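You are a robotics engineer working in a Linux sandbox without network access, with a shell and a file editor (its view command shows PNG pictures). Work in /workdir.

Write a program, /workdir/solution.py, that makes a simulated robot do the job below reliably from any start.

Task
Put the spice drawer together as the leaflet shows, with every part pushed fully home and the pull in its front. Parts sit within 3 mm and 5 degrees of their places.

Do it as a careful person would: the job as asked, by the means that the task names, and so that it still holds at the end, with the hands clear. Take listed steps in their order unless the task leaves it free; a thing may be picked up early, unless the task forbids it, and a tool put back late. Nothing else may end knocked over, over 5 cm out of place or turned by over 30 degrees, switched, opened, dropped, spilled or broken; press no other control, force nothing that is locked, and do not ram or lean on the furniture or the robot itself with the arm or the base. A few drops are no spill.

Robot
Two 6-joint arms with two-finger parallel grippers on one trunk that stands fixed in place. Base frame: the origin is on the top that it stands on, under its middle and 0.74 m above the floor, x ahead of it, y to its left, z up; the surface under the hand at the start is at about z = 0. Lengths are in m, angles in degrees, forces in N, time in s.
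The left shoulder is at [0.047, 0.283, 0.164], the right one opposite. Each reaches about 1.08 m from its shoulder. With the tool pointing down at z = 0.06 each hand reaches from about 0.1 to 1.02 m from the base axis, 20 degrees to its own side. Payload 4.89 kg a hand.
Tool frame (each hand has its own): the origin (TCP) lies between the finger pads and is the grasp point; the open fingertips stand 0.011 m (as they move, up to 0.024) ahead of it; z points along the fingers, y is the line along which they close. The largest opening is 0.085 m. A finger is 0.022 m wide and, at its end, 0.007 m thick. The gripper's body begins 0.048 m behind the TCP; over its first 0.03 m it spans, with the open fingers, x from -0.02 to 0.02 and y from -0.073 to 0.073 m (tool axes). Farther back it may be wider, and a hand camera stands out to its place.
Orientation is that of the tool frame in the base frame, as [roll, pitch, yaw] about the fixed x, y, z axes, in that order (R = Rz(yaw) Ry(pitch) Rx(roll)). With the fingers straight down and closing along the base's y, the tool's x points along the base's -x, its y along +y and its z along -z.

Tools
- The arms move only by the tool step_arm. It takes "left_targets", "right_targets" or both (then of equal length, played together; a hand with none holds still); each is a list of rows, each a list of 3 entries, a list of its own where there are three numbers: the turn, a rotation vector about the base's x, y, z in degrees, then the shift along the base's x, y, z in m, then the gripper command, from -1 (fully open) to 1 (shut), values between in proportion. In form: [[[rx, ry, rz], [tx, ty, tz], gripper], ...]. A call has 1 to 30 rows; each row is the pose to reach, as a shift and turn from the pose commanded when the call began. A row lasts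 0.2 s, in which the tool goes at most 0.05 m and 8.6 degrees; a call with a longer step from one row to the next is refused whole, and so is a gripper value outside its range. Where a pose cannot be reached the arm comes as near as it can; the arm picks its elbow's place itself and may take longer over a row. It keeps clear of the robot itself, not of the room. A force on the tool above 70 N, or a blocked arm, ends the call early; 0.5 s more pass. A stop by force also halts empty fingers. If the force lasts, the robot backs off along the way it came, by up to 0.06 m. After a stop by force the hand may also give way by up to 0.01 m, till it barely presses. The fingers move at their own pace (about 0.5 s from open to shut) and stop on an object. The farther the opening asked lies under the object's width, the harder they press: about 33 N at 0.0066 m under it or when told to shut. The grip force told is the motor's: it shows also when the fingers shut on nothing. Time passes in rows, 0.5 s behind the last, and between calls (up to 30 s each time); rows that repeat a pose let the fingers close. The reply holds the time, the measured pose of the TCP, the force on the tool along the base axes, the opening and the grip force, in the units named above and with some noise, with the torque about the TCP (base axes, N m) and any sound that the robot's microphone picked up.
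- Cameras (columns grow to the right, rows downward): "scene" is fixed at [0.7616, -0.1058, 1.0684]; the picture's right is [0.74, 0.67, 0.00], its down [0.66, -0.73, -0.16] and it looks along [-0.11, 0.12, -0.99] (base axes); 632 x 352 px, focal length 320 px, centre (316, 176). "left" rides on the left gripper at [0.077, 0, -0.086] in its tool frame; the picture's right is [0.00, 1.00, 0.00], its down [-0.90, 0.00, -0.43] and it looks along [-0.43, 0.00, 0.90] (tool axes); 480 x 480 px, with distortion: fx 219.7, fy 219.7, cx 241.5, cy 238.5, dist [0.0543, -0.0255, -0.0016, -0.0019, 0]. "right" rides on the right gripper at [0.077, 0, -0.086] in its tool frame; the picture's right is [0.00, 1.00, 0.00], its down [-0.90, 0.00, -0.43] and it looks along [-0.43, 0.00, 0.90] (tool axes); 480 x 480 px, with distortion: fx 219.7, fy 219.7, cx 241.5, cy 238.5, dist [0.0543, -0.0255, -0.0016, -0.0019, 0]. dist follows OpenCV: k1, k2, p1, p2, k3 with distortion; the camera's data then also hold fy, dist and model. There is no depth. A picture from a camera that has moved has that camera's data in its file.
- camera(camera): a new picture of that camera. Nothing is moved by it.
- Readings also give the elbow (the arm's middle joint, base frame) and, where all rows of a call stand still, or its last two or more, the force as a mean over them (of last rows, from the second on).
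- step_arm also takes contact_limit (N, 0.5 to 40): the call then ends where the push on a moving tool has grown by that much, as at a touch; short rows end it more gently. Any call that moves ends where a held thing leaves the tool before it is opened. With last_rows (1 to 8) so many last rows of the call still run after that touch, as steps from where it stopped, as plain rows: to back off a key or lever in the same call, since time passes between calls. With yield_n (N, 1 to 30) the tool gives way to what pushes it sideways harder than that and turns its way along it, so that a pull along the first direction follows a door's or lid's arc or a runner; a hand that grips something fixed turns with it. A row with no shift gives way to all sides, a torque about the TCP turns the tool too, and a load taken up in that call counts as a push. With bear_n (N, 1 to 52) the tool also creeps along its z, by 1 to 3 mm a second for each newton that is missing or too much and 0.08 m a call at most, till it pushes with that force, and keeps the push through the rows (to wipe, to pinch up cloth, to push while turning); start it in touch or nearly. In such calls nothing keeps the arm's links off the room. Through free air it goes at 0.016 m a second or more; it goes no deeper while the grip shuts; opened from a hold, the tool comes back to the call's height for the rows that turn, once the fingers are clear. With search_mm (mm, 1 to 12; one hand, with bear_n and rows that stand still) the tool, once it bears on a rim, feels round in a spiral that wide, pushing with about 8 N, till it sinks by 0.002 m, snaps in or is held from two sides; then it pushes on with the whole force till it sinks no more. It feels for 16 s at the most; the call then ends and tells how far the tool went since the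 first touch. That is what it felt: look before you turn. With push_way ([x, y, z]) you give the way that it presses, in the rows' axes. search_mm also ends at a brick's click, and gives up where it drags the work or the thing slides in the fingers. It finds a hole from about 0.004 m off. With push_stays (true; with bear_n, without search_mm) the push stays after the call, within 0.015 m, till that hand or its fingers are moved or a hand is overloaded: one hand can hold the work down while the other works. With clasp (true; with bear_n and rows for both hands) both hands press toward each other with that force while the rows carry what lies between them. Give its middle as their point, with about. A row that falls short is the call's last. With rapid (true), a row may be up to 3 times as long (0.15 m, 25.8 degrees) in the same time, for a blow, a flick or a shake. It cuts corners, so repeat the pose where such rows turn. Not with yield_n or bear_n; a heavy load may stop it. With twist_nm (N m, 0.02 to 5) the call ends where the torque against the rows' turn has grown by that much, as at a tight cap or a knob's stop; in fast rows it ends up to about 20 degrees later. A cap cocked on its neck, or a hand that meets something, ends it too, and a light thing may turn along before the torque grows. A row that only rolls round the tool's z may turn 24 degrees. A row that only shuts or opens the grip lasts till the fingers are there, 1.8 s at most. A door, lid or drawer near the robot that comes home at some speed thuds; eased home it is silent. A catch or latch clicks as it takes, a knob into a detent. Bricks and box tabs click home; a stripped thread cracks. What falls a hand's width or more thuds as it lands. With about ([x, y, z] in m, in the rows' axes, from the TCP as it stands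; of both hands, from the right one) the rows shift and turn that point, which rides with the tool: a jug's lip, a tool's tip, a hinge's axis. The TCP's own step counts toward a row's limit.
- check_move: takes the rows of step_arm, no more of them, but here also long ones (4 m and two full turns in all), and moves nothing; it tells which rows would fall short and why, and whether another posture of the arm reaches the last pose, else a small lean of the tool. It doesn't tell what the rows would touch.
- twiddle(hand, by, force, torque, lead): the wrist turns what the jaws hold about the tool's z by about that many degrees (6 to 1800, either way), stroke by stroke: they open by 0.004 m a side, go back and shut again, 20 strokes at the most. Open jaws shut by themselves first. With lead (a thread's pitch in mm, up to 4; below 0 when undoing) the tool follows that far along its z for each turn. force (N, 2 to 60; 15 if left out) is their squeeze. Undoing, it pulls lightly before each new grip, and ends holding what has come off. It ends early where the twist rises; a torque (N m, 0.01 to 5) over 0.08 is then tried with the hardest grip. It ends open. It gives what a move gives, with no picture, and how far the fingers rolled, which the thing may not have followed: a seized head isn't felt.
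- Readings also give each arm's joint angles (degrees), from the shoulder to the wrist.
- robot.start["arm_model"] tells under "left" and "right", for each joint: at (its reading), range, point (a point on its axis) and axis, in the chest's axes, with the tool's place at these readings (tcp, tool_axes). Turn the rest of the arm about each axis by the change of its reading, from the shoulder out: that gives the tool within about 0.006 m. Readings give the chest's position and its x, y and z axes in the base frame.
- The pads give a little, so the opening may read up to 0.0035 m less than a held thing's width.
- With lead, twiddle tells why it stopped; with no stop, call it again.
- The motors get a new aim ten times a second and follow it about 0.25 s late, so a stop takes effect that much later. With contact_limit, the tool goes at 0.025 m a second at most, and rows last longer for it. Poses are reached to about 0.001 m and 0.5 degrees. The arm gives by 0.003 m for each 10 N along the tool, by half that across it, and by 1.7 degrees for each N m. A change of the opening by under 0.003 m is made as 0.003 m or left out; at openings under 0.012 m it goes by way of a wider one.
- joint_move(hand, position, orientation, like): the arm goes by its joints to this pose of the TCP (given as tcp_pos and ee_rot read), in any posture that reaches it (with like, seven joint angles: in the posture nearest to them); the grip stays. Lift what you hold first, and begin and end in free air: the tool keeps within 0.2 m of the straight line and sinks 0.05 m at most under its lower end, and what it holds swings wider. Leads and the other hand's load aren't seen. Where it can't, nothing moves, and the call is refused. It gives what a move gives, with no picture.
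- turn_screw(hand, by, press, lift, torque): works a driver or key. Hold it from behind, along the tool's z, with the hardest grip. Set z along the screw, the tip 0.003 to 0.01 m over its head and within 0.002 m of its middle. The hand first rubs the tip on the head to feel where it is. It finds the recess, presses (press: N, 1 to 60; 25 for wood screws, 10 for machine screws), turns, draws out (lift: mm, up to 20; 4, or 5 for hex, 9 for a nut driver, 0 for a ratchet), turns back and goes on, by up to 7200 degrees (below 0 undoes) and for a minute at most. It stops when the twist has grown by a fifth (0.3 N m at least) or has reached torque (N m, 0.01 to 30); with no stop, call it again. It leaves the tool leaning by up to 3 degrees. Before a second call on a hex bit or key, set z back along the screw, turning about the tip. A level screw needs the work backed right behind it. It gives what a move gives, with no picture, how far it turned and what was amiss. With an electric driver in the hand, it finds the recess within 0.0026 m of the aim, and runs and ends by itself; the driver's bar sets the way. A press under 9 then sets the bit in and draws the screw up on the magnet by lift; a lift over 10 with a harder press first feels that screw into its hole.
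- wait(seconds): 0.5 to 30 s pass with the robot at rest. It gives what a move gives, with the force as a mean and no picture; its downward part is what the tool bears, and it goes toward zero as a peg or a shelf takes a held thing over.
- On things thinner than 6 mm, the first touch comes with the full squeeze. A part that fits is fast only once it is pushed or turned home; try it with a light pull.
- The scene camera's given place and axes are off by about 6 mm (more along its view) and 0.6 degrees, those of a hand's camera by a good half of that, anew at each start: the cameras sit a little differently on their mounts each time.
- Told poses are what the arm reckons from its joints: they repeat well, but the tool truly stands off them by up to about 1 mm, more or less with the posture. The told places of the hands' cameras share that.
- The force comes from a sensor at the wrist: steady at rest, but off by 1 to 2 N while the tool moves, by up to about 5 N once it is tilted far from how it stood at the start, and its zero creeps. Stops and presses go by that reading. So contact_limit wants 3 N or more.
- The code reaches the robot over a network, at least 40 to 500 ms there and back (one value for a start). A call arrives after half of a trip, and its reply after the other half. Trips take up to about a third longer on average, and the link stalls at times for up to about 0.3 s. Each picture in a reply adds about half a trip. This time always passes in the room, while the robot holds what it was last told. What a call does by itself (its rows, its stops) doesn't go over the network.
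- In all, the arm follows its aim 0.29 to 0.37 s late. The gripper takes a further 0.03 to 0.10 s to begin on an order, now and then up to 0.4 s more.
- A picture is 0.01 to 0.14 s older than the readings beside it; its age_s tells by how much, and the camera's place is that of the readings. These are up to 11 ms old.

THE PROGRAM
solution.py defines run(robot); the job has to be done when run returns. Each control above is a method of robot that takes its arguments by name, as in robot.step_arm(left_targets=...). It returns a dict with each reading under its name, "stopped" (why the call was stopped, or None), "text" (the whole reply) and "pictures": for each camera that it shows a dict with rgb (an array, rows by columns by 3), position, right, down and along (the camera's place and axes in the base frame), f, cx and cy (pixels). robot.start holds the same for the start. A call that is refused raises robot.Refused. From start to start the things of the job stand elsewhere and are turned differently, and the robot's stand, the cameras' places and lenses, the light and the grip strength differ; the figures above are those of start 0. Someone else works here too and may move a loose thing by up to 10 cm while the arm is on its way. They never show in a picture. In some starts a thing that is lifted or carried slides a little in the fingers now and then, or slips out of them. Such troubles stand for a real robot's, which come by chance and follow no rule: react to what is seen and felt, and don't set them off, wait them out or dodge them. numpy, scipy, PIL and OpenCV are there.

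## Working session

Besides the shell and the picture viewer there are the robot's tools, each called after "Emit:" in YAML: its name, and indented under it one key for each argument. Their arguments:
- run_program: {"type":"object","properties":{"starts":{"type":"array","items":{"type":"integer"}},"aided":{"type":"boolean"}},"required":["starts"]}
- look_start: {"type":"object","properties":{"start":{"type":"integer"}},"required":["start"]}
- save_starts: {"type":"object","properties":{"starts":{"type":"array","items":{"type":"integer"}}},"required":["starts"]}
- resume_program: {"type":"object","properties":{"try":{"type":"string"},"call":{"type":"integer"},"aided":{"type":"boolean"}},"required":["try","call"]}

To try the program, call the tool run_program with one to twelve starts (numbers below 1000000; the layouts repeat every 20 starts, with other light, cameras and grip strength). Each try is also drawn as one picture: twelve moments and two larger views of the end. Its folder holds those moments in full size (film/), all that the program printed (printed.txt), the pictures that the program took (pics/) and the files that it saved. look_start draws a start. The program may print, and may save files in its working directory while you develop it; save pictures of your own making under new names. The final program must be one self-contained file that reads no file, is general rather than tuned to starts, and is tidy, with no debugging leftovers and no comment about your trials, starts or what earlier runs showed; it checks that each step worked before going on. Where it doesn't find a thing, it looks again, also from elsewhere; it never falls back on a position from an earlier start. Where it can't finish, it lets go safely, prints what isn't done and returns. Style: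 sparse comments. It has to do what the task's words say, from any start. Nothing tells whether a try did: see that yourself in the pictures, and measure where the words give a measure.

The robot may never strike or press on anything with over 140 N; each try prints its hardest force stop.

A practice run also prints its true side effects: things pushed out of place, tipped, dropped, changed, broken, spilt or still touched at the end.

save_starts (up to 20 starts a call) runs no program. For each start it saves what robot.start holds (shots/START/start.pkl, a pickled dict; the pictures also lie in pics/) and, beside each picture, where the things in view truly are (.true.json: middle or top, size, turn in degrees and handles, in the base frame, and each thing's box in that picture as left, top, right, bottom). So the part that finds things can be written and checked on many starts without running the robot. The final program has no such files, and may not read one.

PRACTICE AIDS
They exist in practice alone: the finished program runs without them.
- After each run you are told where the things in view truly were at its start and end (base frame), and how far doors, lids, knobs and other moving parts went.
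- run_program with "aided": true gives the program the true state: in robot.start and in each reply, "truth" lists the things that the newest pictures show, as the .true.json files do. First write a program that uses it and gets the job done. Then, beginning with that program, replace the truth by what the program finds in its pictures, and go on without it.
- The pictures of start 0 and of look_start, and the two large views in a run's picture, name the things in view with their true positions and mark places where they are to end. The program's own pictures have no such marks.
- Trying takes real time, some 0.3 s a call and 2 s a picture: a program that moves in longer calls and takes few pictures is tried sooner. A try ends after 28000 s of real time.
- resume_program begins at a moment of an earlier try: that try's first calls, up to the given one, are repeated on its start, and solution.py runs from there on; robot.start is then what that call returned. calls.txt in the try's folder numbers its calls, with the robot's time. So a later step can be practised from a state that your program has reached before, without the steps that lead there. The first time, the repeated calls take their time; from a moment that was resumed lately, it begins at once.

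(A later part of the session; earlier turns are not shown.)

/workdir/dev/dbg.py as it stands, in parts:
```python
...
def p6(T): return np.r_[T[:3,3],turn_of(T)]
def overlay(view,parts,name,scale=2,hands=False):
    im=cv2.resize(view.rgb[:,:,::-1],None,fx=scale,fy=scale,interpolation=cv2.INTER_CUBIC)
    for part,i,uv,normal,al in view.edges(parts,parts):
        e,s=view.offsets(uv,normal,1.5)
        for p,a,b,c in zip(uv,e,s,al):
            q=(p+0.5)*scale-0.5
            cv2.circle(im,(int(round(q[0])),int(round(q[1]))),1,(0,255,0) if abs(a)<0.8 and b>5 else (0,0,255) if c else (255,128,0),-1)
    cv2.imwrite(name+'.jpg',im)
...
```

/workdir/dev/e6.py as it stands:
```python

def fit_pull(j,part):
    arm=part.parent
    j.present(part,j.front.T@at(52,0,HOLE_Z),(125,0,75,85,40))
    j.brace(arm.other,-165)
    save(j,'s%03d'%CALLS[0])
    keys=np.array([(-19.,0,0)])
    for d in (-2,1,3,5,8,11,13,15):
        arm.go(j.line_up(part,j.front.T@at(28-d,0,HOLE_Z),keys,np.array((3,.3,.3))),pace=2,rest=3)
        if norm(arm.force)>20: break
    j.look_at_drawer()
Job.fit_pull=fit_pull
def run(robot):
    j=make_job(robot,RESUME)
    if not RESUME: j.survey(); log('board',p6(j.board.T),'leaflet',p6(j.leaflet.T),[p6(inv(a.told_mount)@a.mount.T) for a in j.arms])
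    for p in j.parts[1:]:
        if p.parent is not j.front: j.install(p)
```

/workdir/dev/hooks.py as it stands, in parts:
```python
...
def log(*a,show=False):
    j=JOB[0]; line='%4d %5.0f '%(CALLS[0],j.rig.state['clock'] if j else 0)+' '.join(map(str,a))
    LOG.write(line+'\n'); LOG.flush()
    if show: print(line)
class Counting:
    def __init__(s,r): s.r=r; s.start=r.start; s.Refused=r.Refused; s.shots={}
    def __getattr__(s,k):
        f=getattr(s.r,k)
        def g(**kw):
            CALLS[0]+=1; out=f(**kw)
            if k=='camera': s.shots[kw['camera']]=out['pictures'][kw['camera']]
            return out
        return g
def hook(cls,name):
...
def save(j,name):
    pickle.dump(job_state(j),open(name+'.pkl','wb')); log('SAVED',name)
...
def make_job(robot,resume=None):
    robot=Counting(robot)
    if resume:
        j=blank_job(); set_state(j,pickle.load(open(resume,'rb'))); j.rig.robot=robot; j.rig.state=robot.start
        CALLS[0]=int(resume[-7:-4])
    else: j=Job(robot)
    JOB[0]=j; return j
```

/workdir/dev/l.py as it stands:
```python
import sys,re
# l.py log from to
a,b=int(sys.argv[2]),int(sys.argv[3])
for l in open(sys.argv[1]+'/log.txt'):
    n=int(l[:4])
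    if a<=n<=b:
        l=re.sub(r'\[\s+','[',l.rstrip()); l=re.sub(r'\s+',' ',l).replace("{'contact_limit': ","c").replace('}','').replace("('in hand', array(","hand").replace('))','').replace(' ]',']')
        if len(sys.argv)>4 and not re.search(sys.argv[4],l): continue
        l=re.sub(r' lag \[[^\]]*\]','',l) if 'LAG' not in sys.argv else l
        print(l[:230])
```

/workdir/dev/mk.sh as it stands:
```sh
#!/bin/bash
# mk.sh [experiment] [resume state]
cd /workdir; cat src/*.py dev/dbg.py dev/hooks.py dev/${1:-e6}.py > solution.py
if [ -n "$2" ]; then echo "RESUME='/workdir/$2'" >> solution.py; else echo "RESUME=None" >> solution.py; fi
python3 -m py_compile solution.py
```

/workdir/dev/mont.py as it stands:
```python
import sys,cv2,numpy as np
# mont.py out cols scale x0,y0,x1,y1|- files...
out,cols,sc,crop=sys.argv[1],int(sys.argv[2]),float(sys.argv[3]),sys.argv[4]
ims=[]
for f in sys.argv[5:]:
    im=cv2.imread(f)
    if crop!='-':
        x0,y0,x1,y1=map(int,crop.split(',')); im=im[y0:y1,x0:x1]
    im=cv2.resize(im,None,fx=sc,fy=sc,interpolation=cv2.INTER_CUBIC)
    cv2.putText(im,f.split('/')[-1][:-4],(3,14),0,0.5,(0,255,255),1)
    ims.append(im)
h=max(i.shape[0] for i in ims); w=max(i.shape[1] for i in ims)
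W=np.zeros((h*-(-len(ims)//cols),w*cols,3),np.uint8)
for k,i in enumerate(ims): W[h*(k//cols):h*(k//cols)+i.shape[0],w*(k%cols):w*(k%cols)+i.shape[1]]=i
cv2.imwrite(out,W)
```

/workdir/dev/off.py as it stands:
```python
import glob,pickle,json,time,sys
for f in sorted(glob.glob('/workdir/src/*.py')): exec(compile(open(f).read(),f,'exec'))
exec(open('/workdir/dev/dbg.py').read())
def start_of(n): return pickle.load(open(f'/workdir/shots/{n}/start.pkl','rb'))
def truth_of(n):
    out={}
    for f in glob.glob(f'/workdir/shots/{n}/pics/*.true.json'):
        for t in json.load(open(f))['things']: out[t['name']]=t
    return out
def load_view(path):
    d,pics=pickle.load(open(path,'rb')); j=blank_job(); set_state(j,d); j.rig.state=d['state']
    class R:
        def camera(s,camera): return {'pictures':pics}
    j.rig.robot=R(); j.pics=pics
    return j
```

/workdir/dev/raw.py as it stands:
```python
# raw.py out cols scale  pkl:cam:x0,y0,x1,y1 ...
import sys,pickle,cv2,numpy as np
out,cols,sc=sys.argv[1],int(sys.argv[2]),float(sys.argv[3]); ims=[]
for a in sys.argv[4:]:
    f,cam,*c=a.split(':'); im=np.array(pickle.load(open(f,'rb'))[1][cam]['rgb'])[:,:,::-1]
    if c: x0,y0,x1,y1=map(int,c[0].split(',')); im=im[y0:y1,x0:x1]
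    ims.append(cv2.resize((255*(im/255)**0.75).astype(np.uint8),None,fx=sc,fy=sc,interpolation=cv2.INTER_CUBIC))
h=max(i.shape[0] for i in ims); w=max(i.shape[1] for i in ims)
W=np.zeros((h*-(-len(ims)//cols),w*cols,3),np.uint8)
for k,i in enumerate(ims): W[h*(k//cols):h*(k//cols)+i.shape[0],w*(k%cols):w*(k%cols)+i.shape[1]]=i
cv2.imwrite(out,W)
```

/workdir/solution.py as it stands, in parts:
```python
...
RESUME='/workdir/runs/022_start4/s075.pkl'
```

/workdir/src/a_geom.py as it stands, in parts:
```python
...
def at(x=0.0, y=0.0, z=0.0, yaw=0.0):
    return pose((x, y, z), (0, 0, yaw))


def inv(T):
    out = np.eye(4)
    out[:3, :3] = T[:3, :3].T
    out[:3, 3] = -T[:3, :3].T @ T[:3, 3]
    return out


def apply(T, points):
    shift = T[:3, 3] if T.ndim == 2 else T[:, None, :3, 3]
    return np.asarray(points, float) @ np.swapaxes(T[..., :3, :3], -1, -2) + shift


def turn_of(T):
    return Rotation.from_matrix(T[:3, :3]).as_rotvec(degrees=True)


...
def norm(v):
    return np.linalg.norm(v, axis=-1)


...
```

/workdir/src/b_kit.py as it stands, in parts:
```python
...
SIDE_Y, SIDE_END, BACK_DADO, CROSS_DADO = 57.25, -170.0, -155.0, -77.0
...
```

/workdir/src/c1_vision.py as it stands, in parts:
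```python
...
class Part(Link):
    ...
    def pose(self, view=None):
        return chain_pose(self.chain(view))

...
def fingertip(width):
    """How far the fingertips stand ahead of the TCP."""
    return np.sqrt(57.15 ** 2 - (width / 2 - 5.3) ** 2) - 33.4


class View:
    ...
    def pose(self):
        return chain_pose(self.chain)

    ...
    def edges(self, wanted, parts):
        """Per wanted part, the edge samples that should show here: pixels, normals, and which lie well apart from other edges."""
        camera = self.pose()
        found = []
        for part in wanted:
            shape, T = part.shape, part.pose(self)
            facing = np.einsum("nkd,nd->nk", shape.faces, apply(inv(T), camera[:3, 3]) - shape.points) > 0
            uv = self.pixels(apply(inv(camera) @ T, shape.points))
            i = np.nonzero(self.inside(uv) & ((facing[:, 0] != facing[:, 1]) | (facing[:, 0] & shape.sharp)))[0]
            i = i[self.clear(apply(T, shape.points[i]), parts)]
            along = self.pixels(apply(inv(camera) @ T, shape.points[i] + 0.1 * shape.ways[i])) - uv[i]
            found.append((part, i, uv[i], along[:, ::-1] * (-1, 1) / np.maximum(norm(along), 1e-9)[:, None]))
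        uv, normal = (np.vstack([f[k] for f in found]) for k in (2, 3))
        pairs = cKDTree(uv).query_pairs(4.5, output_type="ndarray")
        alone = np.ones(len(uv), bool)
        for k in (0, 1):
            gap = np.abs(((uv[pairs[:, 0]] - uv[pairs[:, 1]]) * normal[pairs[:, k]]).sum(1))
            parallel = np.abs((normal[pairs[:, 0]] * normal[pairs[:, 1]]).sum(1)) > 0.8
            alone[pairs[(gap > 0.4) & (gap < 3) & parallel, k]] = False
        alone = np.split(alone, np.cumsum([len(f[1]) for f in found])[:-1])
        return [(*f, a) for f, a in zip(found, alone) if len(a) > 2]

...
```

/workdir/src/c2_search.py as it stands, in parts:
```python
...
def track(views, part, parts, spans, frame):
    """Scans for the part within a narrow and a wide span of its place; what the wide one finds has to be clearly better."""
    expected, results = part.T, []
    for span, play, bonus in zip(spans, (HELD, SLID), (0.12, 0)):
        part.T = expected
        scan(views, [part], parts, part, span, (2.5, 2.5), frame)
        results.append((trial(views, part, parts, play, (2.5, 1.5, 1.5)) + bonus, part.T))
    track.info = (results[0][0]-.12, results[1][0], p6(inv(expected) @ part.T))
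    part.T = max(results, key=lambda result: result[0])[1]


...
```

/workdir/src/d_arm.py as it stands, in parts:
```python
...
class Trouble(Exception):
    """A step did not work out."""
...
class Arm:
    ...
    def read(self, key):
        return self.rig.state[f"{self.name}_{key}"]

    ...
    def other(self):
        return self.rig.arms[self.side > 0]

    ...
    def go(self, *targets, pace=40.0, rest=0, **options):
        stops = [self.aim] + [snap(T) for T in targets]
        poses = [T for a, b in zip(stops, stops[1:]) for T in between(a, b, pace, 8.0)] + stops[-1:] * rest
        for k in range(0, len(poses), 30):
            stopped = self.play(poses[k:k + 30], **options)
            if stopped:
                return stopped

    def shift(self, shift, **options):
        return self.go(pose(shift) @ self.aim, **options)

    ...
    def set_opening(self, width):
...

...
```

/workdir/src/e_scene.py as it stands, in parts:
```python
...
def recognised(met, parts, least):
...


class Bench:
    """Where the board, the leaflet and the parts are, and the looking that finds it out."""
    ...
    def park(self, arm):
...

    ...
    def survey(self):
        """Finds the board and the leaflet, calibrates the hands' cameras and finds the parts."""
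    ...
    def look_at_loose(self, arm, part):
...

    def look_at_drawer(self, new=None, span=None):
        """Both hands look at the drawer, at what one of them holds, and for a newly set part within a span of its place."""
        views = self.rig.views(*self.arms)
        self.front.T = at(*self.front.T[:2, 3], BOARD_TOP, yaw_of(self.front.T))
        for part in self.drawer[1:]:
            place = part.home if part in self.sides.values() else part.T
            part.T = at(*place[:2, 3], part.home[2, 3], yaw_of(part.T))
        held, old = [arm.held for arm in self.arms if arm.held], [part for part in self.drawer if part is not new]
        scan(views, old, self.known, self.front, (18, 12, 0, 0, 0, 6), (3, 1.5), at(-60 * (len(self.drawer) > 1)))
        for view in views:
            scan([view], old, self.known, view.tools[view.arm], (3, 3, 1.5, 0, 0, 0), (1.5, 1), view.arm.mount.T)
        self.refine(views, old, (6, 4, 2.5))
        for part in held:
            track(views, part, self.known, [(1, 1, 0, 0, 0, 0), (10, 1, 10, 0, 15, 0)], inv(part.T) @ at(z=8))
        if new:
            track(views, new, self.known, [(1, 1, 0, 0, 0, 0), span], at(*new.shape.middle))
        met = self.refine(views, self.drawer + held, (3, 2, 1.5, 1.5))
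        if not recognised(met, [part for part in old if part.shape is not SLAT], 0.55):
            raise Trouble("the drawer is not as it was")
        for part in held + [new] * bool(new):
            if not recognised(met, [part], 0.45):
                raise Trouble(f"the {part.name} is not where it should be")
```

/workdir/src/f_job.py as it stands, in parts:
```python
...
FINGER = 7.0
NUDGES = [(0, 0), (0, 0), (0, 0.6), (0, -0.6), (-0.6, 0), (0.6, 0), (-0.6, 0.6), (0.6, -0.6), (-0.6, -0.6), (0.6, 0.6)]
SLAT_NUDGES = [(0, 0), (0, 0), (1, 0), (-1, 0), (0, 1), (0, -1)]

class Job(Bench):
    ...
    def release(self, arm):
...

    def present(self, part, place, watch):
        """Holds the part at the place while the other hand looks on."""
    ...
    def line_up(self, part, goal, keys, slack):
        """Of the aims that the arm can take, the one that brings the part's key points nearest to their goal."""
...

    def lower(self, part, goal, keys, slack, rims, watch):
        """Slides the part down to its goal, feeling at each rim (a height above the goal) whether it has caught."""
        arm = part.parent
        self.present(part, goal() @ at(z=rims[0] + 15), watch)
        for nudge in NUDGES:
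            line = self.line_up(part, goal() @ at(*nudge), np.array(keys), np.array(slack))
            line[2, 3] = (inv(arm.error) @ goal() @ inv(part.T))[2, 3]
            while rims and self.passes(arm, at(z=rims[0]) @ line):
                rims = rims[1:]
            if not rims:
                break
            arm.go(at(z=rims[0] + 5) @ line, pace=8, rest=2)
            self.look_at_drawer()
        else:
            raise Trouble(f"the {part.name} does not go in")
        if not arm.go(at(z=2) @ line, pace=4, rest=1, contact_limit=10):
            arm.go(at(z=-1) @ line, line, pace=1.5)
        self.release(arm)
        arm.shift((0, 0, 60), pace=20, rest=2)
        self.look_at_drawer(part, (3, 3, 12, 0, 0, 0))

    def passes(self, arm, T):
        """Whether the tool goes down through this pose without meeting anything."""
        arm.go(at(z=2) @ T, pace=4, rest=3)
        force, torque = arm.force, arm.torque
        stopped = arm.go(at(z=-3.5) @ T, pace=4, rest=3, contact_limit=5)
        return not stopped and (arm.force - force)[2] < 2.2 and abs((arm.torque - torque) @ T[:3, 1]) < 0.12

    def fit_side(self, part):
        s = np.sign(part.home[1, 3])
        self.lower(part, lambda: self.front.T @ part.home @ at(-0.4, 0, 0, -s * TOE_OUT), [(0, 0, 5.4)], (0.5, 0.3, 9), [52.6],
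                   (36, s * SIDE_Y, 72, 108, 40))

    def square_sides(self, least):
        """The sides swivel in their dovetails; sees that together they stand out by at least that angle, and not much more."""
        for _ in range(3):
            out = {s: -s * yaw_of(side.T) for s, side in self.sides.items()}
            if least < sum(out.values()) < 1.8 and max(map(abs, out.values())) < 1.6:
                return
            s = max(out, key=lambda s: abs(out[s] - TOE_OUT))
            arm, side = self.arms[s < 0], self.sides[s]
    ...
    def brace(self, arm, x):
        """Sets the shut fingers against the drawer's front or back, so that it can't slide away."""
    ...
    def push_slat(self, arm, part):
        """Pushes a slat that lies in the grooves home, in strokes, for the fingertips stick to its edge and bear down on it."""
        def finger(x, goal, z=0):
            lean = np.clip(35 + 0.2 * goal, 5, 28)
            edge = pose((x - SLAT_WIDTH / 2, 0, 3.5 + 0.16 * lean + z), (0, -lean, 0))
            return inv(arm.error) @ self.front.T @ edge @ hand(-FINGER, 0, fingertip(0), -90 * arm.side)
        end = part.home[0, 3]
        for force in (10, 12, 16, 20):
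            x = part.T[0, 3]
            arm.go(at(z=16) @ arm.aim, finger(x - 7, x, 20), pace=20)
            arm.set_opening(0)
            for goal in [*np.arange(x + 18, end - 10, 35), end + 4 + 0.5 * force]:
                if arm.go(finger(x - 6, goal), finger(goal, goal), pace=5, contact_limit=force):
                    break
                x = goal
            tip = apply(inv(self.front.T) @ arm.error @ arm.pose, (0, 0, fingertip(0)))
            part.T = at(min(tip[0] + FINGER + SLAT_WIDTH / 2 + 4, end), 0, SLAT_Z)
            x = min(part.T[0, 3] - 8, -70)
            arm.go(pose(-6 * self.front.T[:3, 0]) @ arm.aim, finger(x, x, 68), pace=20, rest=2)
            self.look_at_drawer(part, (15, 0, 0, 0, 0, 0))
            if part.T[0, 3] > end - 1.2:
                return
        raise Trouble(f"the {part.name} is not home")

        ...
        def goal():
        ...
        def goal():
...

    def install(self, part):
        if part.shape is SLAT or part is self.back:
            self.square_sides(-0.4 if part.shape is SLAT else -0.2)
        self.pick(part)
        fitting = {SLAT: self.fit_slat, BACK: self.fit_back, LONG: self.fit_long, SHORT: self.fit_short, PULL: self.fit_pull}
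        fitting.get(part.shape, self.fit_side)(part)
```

```bash
cd /workdir && python3 - <<'E'
import re
s=open('src/f_job.py').read()
a=s.index('    def lower(self'); b=s.index('    def fit_side(self')
s=s[:a]+'''    def lower(self, part, goal, keys, slack, rims, watch):
        """Slides the part down to its goal, feeling at each rim (a height above the goal) whether it has caught."""
        arm = part.parent
        self.present(part, goal() @ at(z=rims[0] + 15), watch)
        for attempt in range(5):
            line = self.line_up(part, goal(), np.array(keys), np.array(slack))
            line[2, 3] = (inv(arm.error) @ goal() @ inv(part.T))[2, 3]
            while rims and self.passes(arm, at(z=rims[0]) @ line, rub=attempt > 0):
                rims = rims[1:]
            if not rims and not arm.go(at(z=2) @ line, pace=4, rest=1, contact_limit=12):
                break
            arm.shift((0, 0, 7), pace=8, rest=2)
            self.look_at_drawer()
        else:
            raise Trouble(f"the {part.name} does not go in")
        arm.go(at(z=-2.5) @ line, line, pace=1.5)
        self.release(arm)
        for _ in range(3):
            arm.shift((0, 0, 60), pace=20, rest=2)
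            if self.look_at_drawer(part, (3, 3, 12, 0, 0, 0)) and self.is_home(part, 1.5):
                return
            top = at(z=part.shape.high[2] + fingertip(0) - part.grasp[2, 3]) @ part.grasp
            arm.set_opening(0)
            arm.go(inv(arm.error) @ self.front.T @ part.home @ at(z=-6) @ top, pace=5, contact_limit=15)
        raise Trouble(f"the {part.name} is not home")

    def passes(self, arm, T, rub):
        """Whether the tool gets down through this pose; a part that catches there may be rubbed over the rim till it sinks."""
        def free():
            return (arm.force - force)[2] < 2.2 and abs((arm.torque - torque) @ T[:3, 1]) < 0.12
        arm.go(at(z=2) @ T, pace=4, rest=3)
        force, torque = arm.force, arm.torque
        if not arm.go(at(z=-3.5) @ T, pace=4, rest=3, contact_limit=5) and free():
            return True
        for x in (0, 1, -1) if rub and arm.pose[2, 3] < T[2, 3] + 1 else ():
            arm.go(*[pose(self.front.T[:3, :3] @ (x, y, -2.3)) @ T for y in (0, 2, -2, 0)], pace=1, rest=3)
            if free():
                return True
        return False

    def is_home(self, part, tolerance):
        off = inv(part.home) @ part.T
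        askew = np.degrees(np.arccos(min(off[0, 0], 1))) if part is self.pull else norm(turn_of(off))
        miss = apply(off, part.shape.middle) - part.shape.middle
        return part.parent is self.front and abs(miss[2]) < tolerance and norm(miss) < 2.9 and askew < 4.5

'''+s[b:]
s=s.replace('''    def install(self, part):''','''    def fit_pull(self, part):
        arm, watch = part.parent, (125, 0, 75, 85, 40)
        self.present(part, self.front.T @ part.home @ at(36), watch)
        self.brace(arm.other, SIDE_END + 5)
        for nudge in NUDGES:
            before, *way = (self.line_up(part, self.front.T @ part.home @ at(x, *nudge), np.array([(-19, 0, 0)]), np.array((3, 0.3, 0.3)))
                            for x in (15, 11, -12))
            arm.go(before, pace=5, rest=2)
            arm.go(*way, pace=3, contact_limit=15)
            self.look_at_drawer(hidden=True)
            if (inv(self.front.T @ part.home) @ part.pose())[0, 3] < 5:
                break
            arm.go(pose(20 * self.front.T[:3, 0]) @ arm.aim, pace=5, rest=2)
            self.look_at_drawer()
        else:
            raise Trouble("the pull does not go into its hole")
        self.release(arm)
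        arm.shift((0, 0, 70), pace=20)
        arm.other.shift(-8 * self.front.T[:3, 0], pace=8)
        self.park(arm)
        self.watch(arm.other, *watch)
        if not (self.look_at_drawer(part, (12, 0, 0, 0, 0, 0)) and self.is_home(part, 2)):
            raise Trouble("the pull is not home")

    def install(self, part):''')
s=s.replace('''NUDGES = [(0, 0), (0, 0), (0, 0.6), (0, -0.6), (-0.6, 0), (0.6, 0), (-0.6, 0.6), (0.6, -0.6), (-0.6, -0.6), (0.6, 0.6)]
SLAT_NUDGES = [''','''NUDGES = [''').replace('SLAT_NUDGES','NUDGES')
s=s.replace('''            self.look_at_drawer(part, (15, 0, 0, 0, 0, 0))
            if part.T[0, 3] > end - 1.2:''','''            if self.look_at_drawer(part, (15, 0, 0, 0, 0, 0)) and part.T[0, 3] > end - 1.2:''')
open('src/f_job.py','w').write(s)
s=open('src/e_scene.py').read()
s=s.replace('''def look_at_drawer(self, new=None, span=None):
        """Both hands look at the drawer, at what one of them holds, and for a newly set part within a span of its place."""''','''def look_at_drawer(self, new=None, span=None, hidden=False):
        """Both hands look at the drawer and at what one of them holds; tells whether a newly set part is within a span of its place."""''')
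s=s.replace("held, old = [arm.held for arm in self.arms if arm.held], [part","held, old = [arm.held for arm in self.arms if arm.held and not hidden], [part")
s=s.replace('''        for part in held + [new] * bool(new):
            if not recognised(met, [part], 0.45):
                raise Trouble(f"the {part.name} is not where it should be")
''','''        for part in held:
            if not recognised(met, [part], 0.45):
                raise Trouble(f"the {part.name} is not held as it should be")
        return new and recognised(met, [new], 0.45)
''')
open('src/e_scene.py','w').write(s)
s=open('dev/hooks.py').read()
s=s.replace('''            if k=='camera': s.shots[kw['camera']]=out['pictures'][kw['camera']]
''','''            if k=='camera': s.shots[kw['camera']]=out['pictures'][kw['camera']]
            truth(out)
''')
s=s.replace('class Counting:','''LAST={}
def truth(out):
    for t in out.get('truth') or []:
        c=1000*np.array(t['centre']); seen=LAST.setdefault(t['name'],[])
        if seen and min(norm(c-o) for o in seen[-9:])>6 and 'board' not in t['name']: log('TRUE',t['name'],c,'yaw',t['yaw'],'tilt',t['tilt'])
        if not seen or min(norm(c-o) for o in seen[-9:])>3: seen.append(c)
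class Counting:''')
s=s.replace("s.shots={}","s.shots={}; truth(r.start)")
open('dev/hooks.py','w').write(s)
open('dev/e6.py','w').write('''
def run(robot):
    j=make_job(robot,RESUME)
    try:
        if not RESUME: j.survey(); log('board',p6(j.board.T),'leaflet',p6(j.leaflet.T),[p6(inv(a.told_mount)@a.mount.T) for a in j.arms])
        for p in j.parts[1:]:
            if p.parent is not j.front: j.install(p)
        for a in j.arms: j.park(a)
        print('done')
    except Trouble: save(j,'s%03d'%CALLS[0]); j.rig.robot.camera(camera='scene')
''')
E
dev/mk.sh e6 runs/028_start4/s220.pkl
```

```text
(no output)
```

Emit:
resume_program:
  try: "028_start4"
  call: 220
  aided: true

```text
start 4: the program ran to its end; ended at 523 s after 25 calls; force stops 0; side effects: none; picture: runs/029_start4/film.png
truly, at the start (base frame, m): left drawer side middle [0.521, -0.215, 0.035], turned 90.0 degrees; right drawer side middle [0.521, 0.105, 0.035], turned 90.0 degrees; cedar bottom slat middle [0.455, -0.355, 0.021], turned 93.0 degrees; cedar bottom slat middle [0.54, -0.355, 0.021], turned 88.0 degrees; cedar bottom slat middle [0.625, -0.355, 0.021], turned 92.0 degrees; ash drawer back middle [0.44, 0.235, 0.035], turned 90.0 degrees; long cherry divider middle [0.5, 0.245, 0.027], turned 90.0 degrees; short cherry divider middle [0.56, 0.235, 0.027], turned 90.0 degrees; turned beech pull middle [0.649, 0.201, 0.022], turned 90.0 degrees; walnut drawer front middle [0.614, -0.055, 0.038], turned 90.0 degrees; spice drawer kit board middle [0.55, -0.055, 0.011], turned 90.0 degrees
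truly, at the end (base frame, m): left drawer side middle [0.534, -0.111, 0.035], turned 90.0 degrees; right drawer side middle [0.534, 0.004, 0.035], turned 90.0 degrees; cedar bottom slat middle [0.541, -0.054, 0.017], turned -90.0 degrees; cedar bottom slat middle [0.589, -0.054, 0.017], turned -90.0 degrees; cedar bottom slat middle [0.493, -0.053, 0.017], turned -90.0 degrees; ash drawer back middle [0.463, -0.054, 0.035], turned 90.0 degrees; long cherry divider middle [0.54, -0.054, 0.038], turned -180.0 degrees; short cherry divider middle [0.54, -0.054, 0.038], turned 90.0 degrees; turned beech pull middle [0.649, 0.201, 0.022], turned 94.0 degrees; walnut drawer front middle [0.623, -0.053, 0.038], turned 90.0 degrees; spice drawer kit board middle [0.55, -0.055, 0.011], turned 90.0 degrees
 244   522 TROUBLE the pull is no longer where it was
```

```bash
cd /workdir && python3 dev/l.py runs/029_start4 220 268 . | grep -v -E "slat \[|side \[|back \[|front \[" | cut -c1-210; ls runs/029_start4
```

```text
 220 471 SAVED s220
 220 471 INSTALL short divider
 221 475 r 11 at [519.7 -220.3 480.] F [0.4 -0.4 0.2] M [0.08 0.05 0.01] w 0.0
 222 479 l 18 at [559.5 257.2 96.] F [1.1 -0.3 -0.1] M [0.07 0.2 -0.02] w 29.9
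 223 479 look 1 short divider 0.93/155
 223 479 short divider [10.7 289.37 9.33 -0.06 -0.08 0.]
 224 481 l 1 at [559.4 255.9 85.6] F [1.2 -0.2 0.1] M [0.04 0.2 -0.01] w 29.9
 225 484 l 10 c6 at [560.3 256. 40.7] F [1.1 0. -0.7] M [0. 0.17 0.01] w 29.9
 226 485 l 1 at [560.3 256. 40.8] F [1.1 0.4 -0.4] M [-0.06 0.18 0.] w 6.0
 227 485 TRUE short cherry divider [560. 235. 43.] yaw 90.0 tilt 0
 227 487 l 2 at [559.7 256.1 56.9] F [1.3 -0.4 -0.4] M [0.07 0.2 -0.01] w 6.0 part [19.84 287.96 4.93 -0.1 -0.17 -0.14]
 228 487 TRUE short cherry divider [541. -53. 94.] yaw 90.0 tilt 0
 228 490 l 13 at [540.8 -31.9 107.5] F [0.5 0. -0.4] M [0.04 0.1 -0.03] w 6.0 part [0.16 0.09 56.34 -0.2 -0.17 -0.04]
 229 494 r 15 at [659.2 -154.2 119.1] F [1.6 -1.3 0.9] M [0.06 0.13 0.17] w 0.0
 231 494 look 2 front 0.88/413 | right side 0.94/440 | left side 0.89/153 | first slat 0.73/45 | second slat 0.22/13 | third slat 0.98/24 | back 0.87/109 | long divider 0.95/309 | short divider 0.90/211
 231 494 long divider [-0.57 0.67 0.1 -0.06 0.1 0.25]
 231 494 short divider hand[0.32, 0.16, -0.62, 0.1 , 0.01, -0.15]
 232 494 TRUE short cherry divider [540. -54. 81.] yaw 90.0 tilt 1
 232 498 l 7 at [540.5 -32.9 95.1] F [1.1 -0.1 0.5] M [0.05 0.18 -0.02] w 6.0 part [-1.3 -0.29 43.1 0.1 0.47 0.06]
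 233 500 l 5 c5 at [540.7 -32.8 89.] F [1.3 0.2 0.] M [-0.01 0.19 0.] w 6.0 part [-1.05 -0.19 37. 0.1 0.47 0.16]
 234 500 TRUE short cherry divider [540. -54. 58.] yaw 90.0 tilt 1
 234 503 l 8 at [540.7 -32.9 72.3] F [1.2 0.4 -0.4] M [-0.04 0.18 -0.01] w 6.0 part [-1.05 -0.29 20.3 0.1 0.47 0.06]
 235 505 l 5 c5 at [540.7 -33. 66.3] F [1.3 0. -0.5] M [0.02 0.2 -0.01] w 6.0 part [-1.04 -0.39 14.3 0.1 0.47 0.06]
 236 505 TRUE short cherry divider [540. -54. 40.] yaw 90.0 tilt 1
 236 507 l 4 c12 at [540.5 -32.9 54.4] F [1.6 -0.4 -0.2] M [0.06 0.25 0.] w 6.0 part [-1.21 -0.29 2.4 0.1 0.47 0.06]
 237 509 l 6 at [540.7 -33.2 51.8] F [0.5 0.4 0.2] M [-0.08 0.11 -0.01] w 6.0 part [-1. -0.65 -0.16 0. 0.47 0.06]
 238 510 l 1 at [540.7 -33.2 51.7] F [1. 0.4 -0.4] M [-0.07 0.16 -0.01] w 16.0
 239 512 l 5 at [540.7 -33.2 111.8] F [0.9 -0.1 -0.3] M [0.04 0.17 -0.03] w 16.0
 241 512 look 3 front 0.88/408 | right side 0.89/426 | left side 0.94/198 | first slat 0.75/49 | second slat 0.08/12 | third slat 0.91/27 | back 0.86/101 | long divider 0.97/328 | short divider 0.97/167
 241 512 long divider [-0.6 0.88 0.09 -0.07 0.06 0.33]
 241 512 short divider [-0.63 -0.51 0. -0.06 -0.12 -0.03]
 241 512 SAVED s241
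 241 512 INSTALL pull
 242 518 r 12 at [519.6 -219.9 479.7] F [0.6 -0.3 0.9] M [0.06 0.07 -0.01] w 0.0
 243 522 l 18 at [658.7 201. 95.9] F [1.4 0. 0.2] M [0.02 0.23 0.] w 50.0
 244 522 look 4 pull 0.53/59
 244 522 pull [99.33 256.2 22.32 0. -0.06 4.68]
 244 522 TROUBLE the pull is no longer where it was
 244 522 SAVED s244
calls.txt
film
film.png
log.txt
pics
printed.txt
s220.pkl
s241.pkl
s244.pkl
solution.py
v001.pkl
v001_left.jpg
v002.pkl
v002_left.jpg
v002_right.jpg
v003.pkl
v003_left.jpg
v003_right.jpg
v004.pkl
v004_left.jpg
```

```bash
cd /workdir && python3 dev/mont.py v/a.png 2 0.7 - runs/028_start4/v025_left.jpg runs/028_start4/v025_right.jpg runs/029_start4/v002_left.jpg runs/029_start4/v002_right.jpg; python3 dev/mont.py v/b.png 2 3 380,480,580,680 runs/028_start4/v033_left.jpg runs/029_start4/v004_left.jpg
```

```text
(no output)
```

View /workdir/v/a.png

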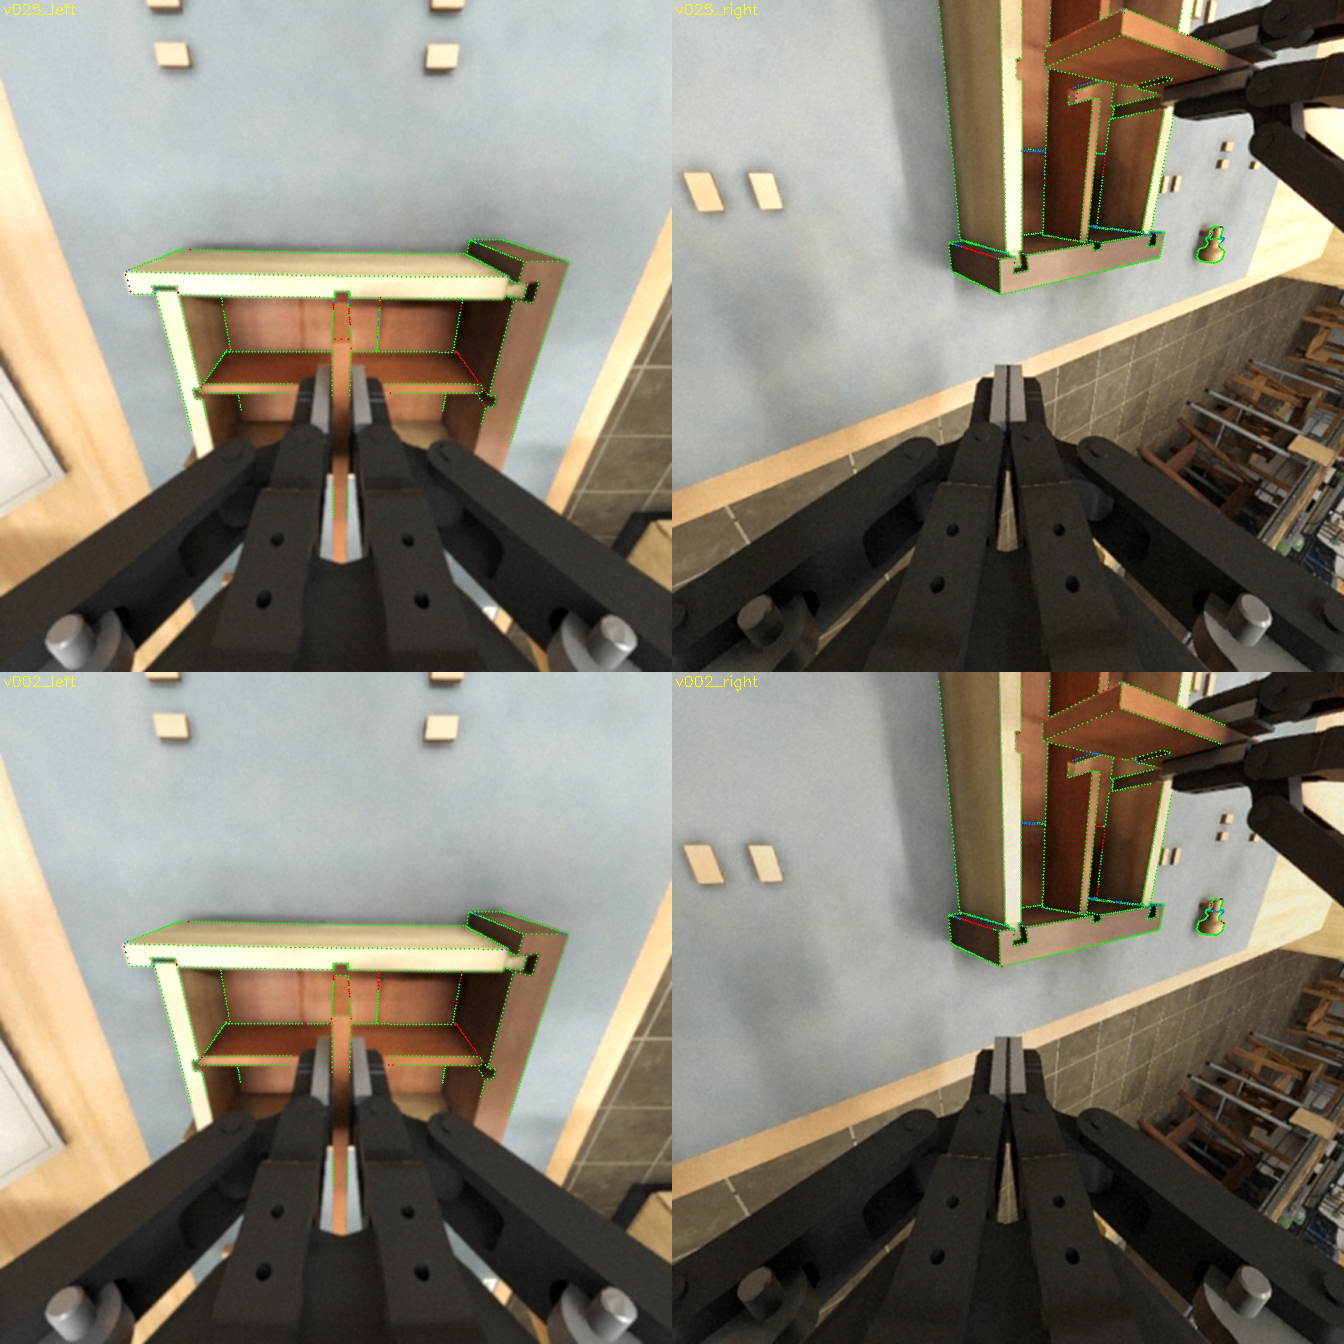

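View /workdir/v/b.png

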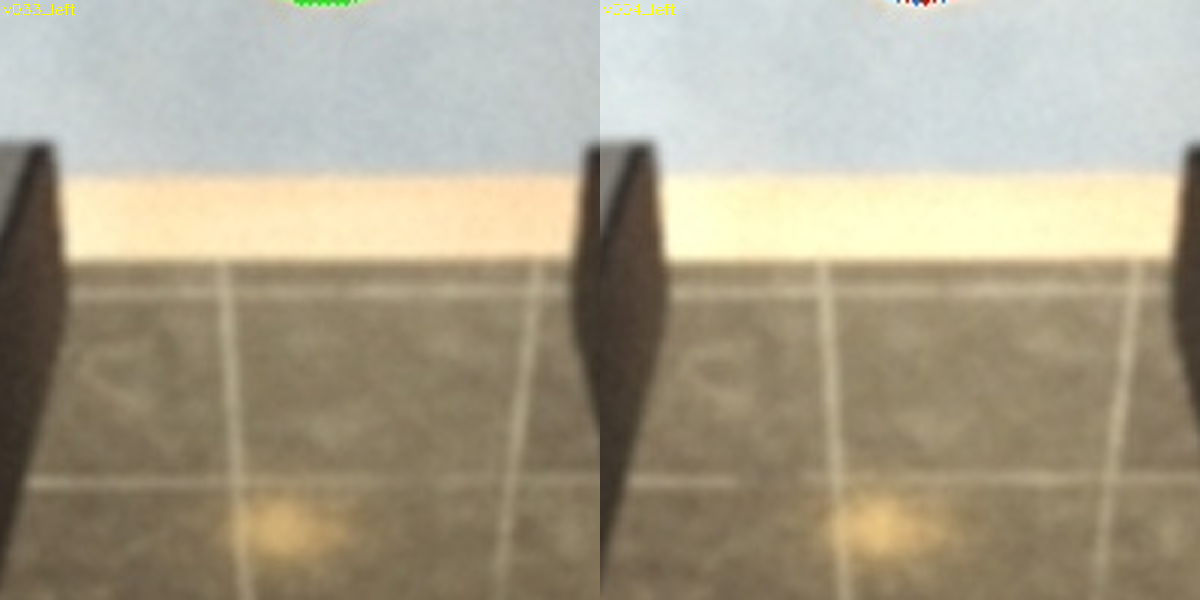

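```bash
cd /workdir && python3 dev/mont.py v/b.png 2 4 410,350,560,500 runs/028_start4/v033_left.jpg runs/029_start4/v004_left.jpg; python3 dev/raw.py v/a.png 2 8 runs/028_start4/v033.pkl:left:205,175,280,250 runs/029_start4/v004.pkl:left:205,175,280,250; python3 -c "
import cv2,numpy as np
cv2.imwrite('v/b.png',np.vstack([cv2.imread('v/b.png'),cv2.imread('v/a.png')]))"
```

```text
(no output)
```

View /workdir/v/b.png

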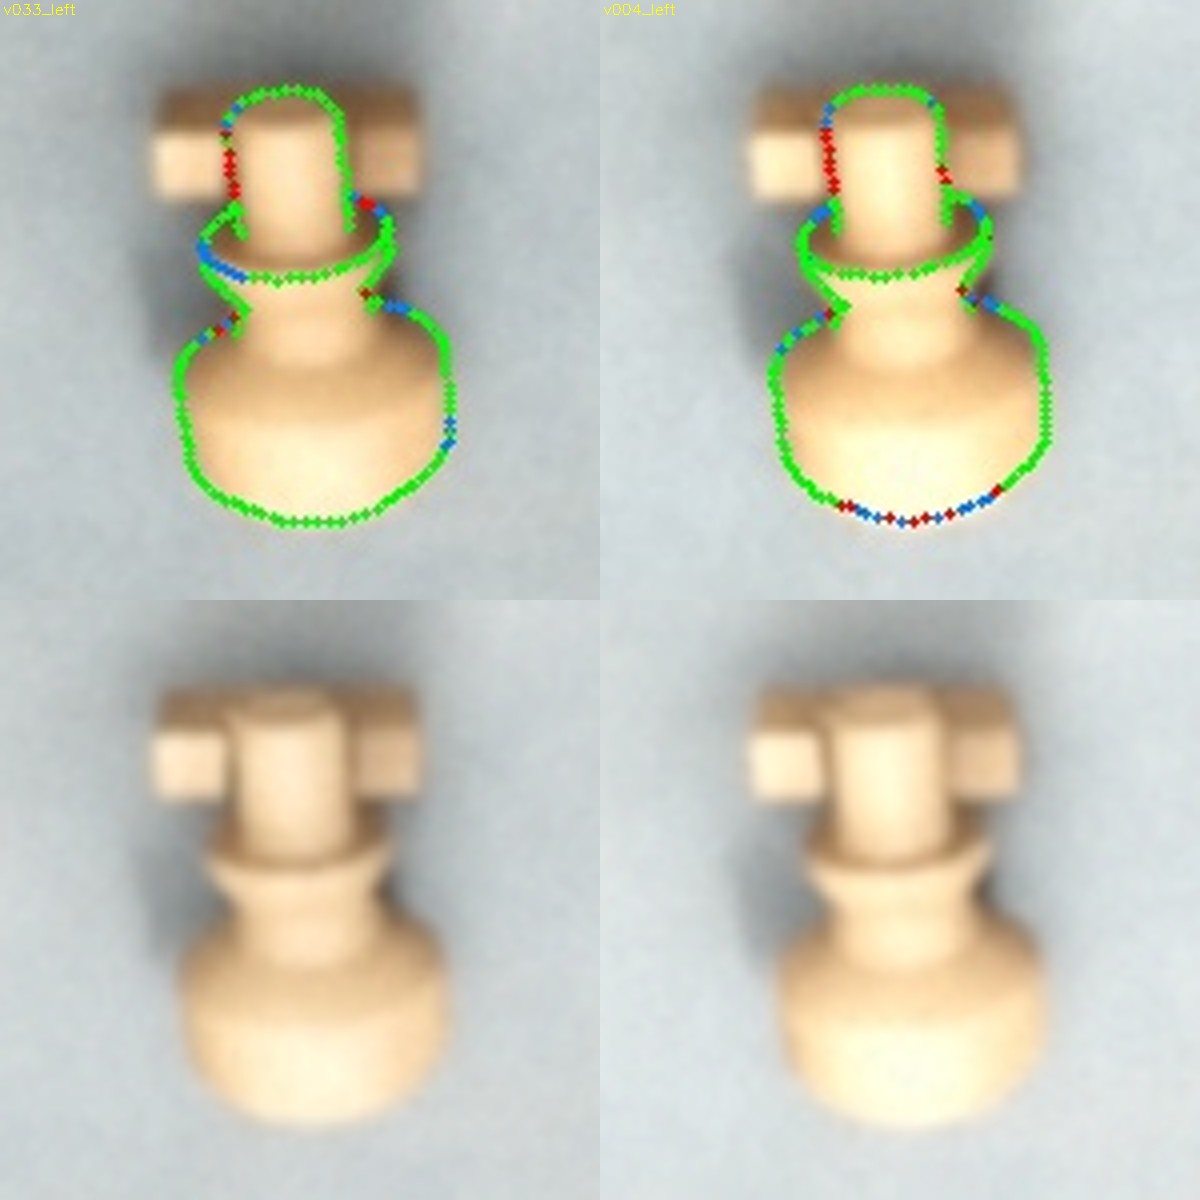

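```bash
cd /workdir && python3 - <<'E'
s=open('src/c1_vision.py').read()
old=s[s.index('        pairs = cKDTree(uv)'):s.index('        alone = np.split(')]
new='''        a, b = cKDTree(uv).query_pairs(4.5, output_type="ndarray").T
        alike = (normal[a] * normal[b]).sum(1)
        gap = np.abs(((uv[a] - uv[b]) * (normal[a] + np.sign(alike)[:, None] * normal[b])).sum(1)) / 2
        beside = (gap > 0.4) & (gap < 3) & (np.abs(alike) > 0.9)
        alone = ~np.isin(np.arange(len(uv)), np.r_[a[beside], b[beside]])
'''
s=s.replace(old,new); open('src/c1_vision.py','w').write(s)
s=open('src/e_scene.py').read()
s=s.replace("[(1, 1, 0, 0, 0, 0), (10, 1, 10, 0, 15, 0)]","[(0, 1, 0, 0, 0, 0), (10, 1, 10, 0, 15, 0)]")
open('src/e_scene.py','w').write(s)
E
cat > dev/t_look.py <<'E'
exec(open('/workdir/dev/off.py').read())
_r=Bench.refine
def refine(j,views,wanted,*a):
    met=_r(j,views,wanted,*a); j.met,j.vs=met,views; return met
Bench.refine=refine
for f in sys.argv[1:]:
    f,*name=f.split(':'); j=load_view('runs/'+f+'.pkl'); t=time.time()
    part=[p for p in j.parts if name and p.name.startswith(name[0])]
    try:
        if len(j.pics)==1:
            arm=[a for a in j.arms if a.name in j.pics][0]; j.look_at_loose(arm,part[0]); print(p6(inv(j.board.T)@part[0].T))
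        else: j.look_at_drawer(*([part[0],eval(name[1])] if part else []))
    except Trouble as e: print(e)
    print(f,'%.1fs'%(time.time()-t),' | '.join('%s %.2f/%d'%(p.name[:7],*q) for p,q in j.met.items()))
    for a in j.arms:
        if a.held: print('  hand',p6(a.held.T@a.held.grasp),track.info)
    for v in j.vs: overlay(v,j.known,'v/%s_%s'%(f.split('/')[1],v.arm.name))
E
python3 dev/t_look.py 028_start4/v033:pull 029_start4/v004:pull 028_start4/v025 029_start4/v002 028_start4/v026 028_start4/v034 028_start4/v035
```

```text
[ 99.63 255.83  22.33   0.    -0.06   5.49]
028_start4/v033 0.1s pull 0.80/149
[ 99.35 256.27  22.31   0.    -0.06   4.45]
029_start4/v004 0.1s pull 0.72/147
028_start4/v025 0.9s front 0.88/424 | right s 0.93/462 | left si 0.90/153 | first s 0.89/32 | second  0.82/2 | third s 0.86/24 | back 0.87/111 | long di 0.96/311 | short d 0.88/238
  hand [ 0.55  0.2  -0.4   0.15  0.13 -0.14] (np.float64(0.7703622969990397), np.float64(0.8050483328541188), array([-0.55,  0.89,  1.21,  0.49,  0.11,  0.08]))
029_start4/v002 0.9s front 0.88/424 | right s 0.94/455 | left si 0.89/153 | first s 0.72/44 | second  0.34/13 | third s 0.98/24 | back 0.86/113 | long di 0.96/312 | short d 0.89/238
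  hand [ 0.34  0.16 -0.67  0.11  0.04 -0.15] (np.float64(0.7860773858559869), np.float64(0.8105440664937069), array([0.03, 0.62, 0.71, 0.25, 0.15, 0.06]))
028_start4/v026 0.9s front 0.90/415 | right s 0.94/400 | left si 0.96/152 | first s 0.84/21 | second  0.00/0 | third s 0.96/13 | back 0.89/95 | long di 0.90/207 | short d 0.81/154
  hand [ 1.73 -0.   -0.   -0.04  0.29 -0.  ] (np.float64(0.7141550481507705), np.float64(0.7929215033664293), array([-0.11, -0.53,  0.54,  0.43, -0.09, -0.13]))
028_start4/v034 0.7s front 0.86/372 | right s 0.96/62 | left si 0.90/51 | first s 0.95/46 | second  0.00/0 | third s 0.00/0 | back 0.00/0 | long di 0.76/33 | short d 0.00/0 | pull 0.63/132
  hand [-1.02  0.72 -0.41  0.1  -0.01 -0.27] (np.float64(0.5589417379147809), np.float64(0.6050402831842516), array([ 0.17,  0.39,  0.73, -0.01, -2.54, -0.14]))
028_start4/v035 0.9s front 0.82/265 | right s 0.95/131 | left si 0.90/307 | first s 0.92/46 | second  0.00/0 | third s 0.00/0 | back 0.88/68 | long di 0.74/177 | short d 0.95/125 | pull 0.73/100
  hand [-1.78  0.59 -0.07  0.13  0.28 -0.07] (np.float64(0.6001457951661104), np.float64(0.6108327562015988), array([ 1.18,  0.  , -1.14, -0.01, -3.23, -0.01]))
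```

```bash
cd /workdir && sed -i 's/(HELD, SLID), (0.12, 0))/(HELD, SLID), (0.07, 0))/; s/results\[0\]\[0\]-.12/results[0][0]-.07/' src/c2_search.py && dev/mk.sh e6 runs/029_start4/s241.pkl
```

```text
(no output)
```

Emit:
resume_program:
  try: "029_start4"
  call: 241
  aided: true

```text
start 4: the program ran to its end; ended at 578 s after 31 calls; force stops 0; side effects: none; picture: runs/030_start4/film.png
truly, at the start (base frame, m): left drawer side middle [0.521, -0.215, 0.035], turned 90.0 degrees; right drawer side middle [0.521, 0.105, 0.035], turned 90.0 degrees; cedar bottom slat middle [0.455, -0.355, 0.021], turned 93.0 degrees; cedar bottom slat middle [0.54, -0.355, 0.021], turned 88.0 degrees; cedar bottom slat middle [0.625, -0.355, 0.021], turned 92.0 degrees; ash drawer back middle [0.44, 0.235, 0.035], turned 90.0 degrees; long cherry divider middle [0.5, 0.245, 0.027], turned 90.0 degrees; short cherry divider middle [0.56, 0.235, 0.027], turned 90.0 degrees; turned beech pull middle [0.649, 0.201, 0.022], turned 90.0 degrees; walnut drawer front middle [0.614, -0.055, 0.038], turned 90.0 degrees; spice drawer kit board middle [0.55, -0.055, 0.011], turned 90.0 degrees
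truly, at the end (base frame, m): left drawer side middle [0.53, -0.11, 0.035], turned 91.0 degrees; right drawer side middle [0.53, 0.005, 0.035], turned 90.0 degrees; cedar bottom slat middle [0.537, -0.052, 0.017], turned -90.0 degrees; cedar bottom slat middle [0.585, -0.052, 0.017], turned -90.0 degrees; cedar bottom slat middle [0.489, -0.052, 0.017], turned -90.0 degrees; ash drawer back middle [0.459, -0.053, 0.035], turned 90.0 degrees; long cherry divider middle [0.537, -0.053, 0.038], turned -180.0 degrees; short cherry divider middle [0.536, -0.053, 0.038], turned 90.0 degrees; turned beech pull middle [0.635, -0.052, 0.04], turned 91.0 degrees
done
```

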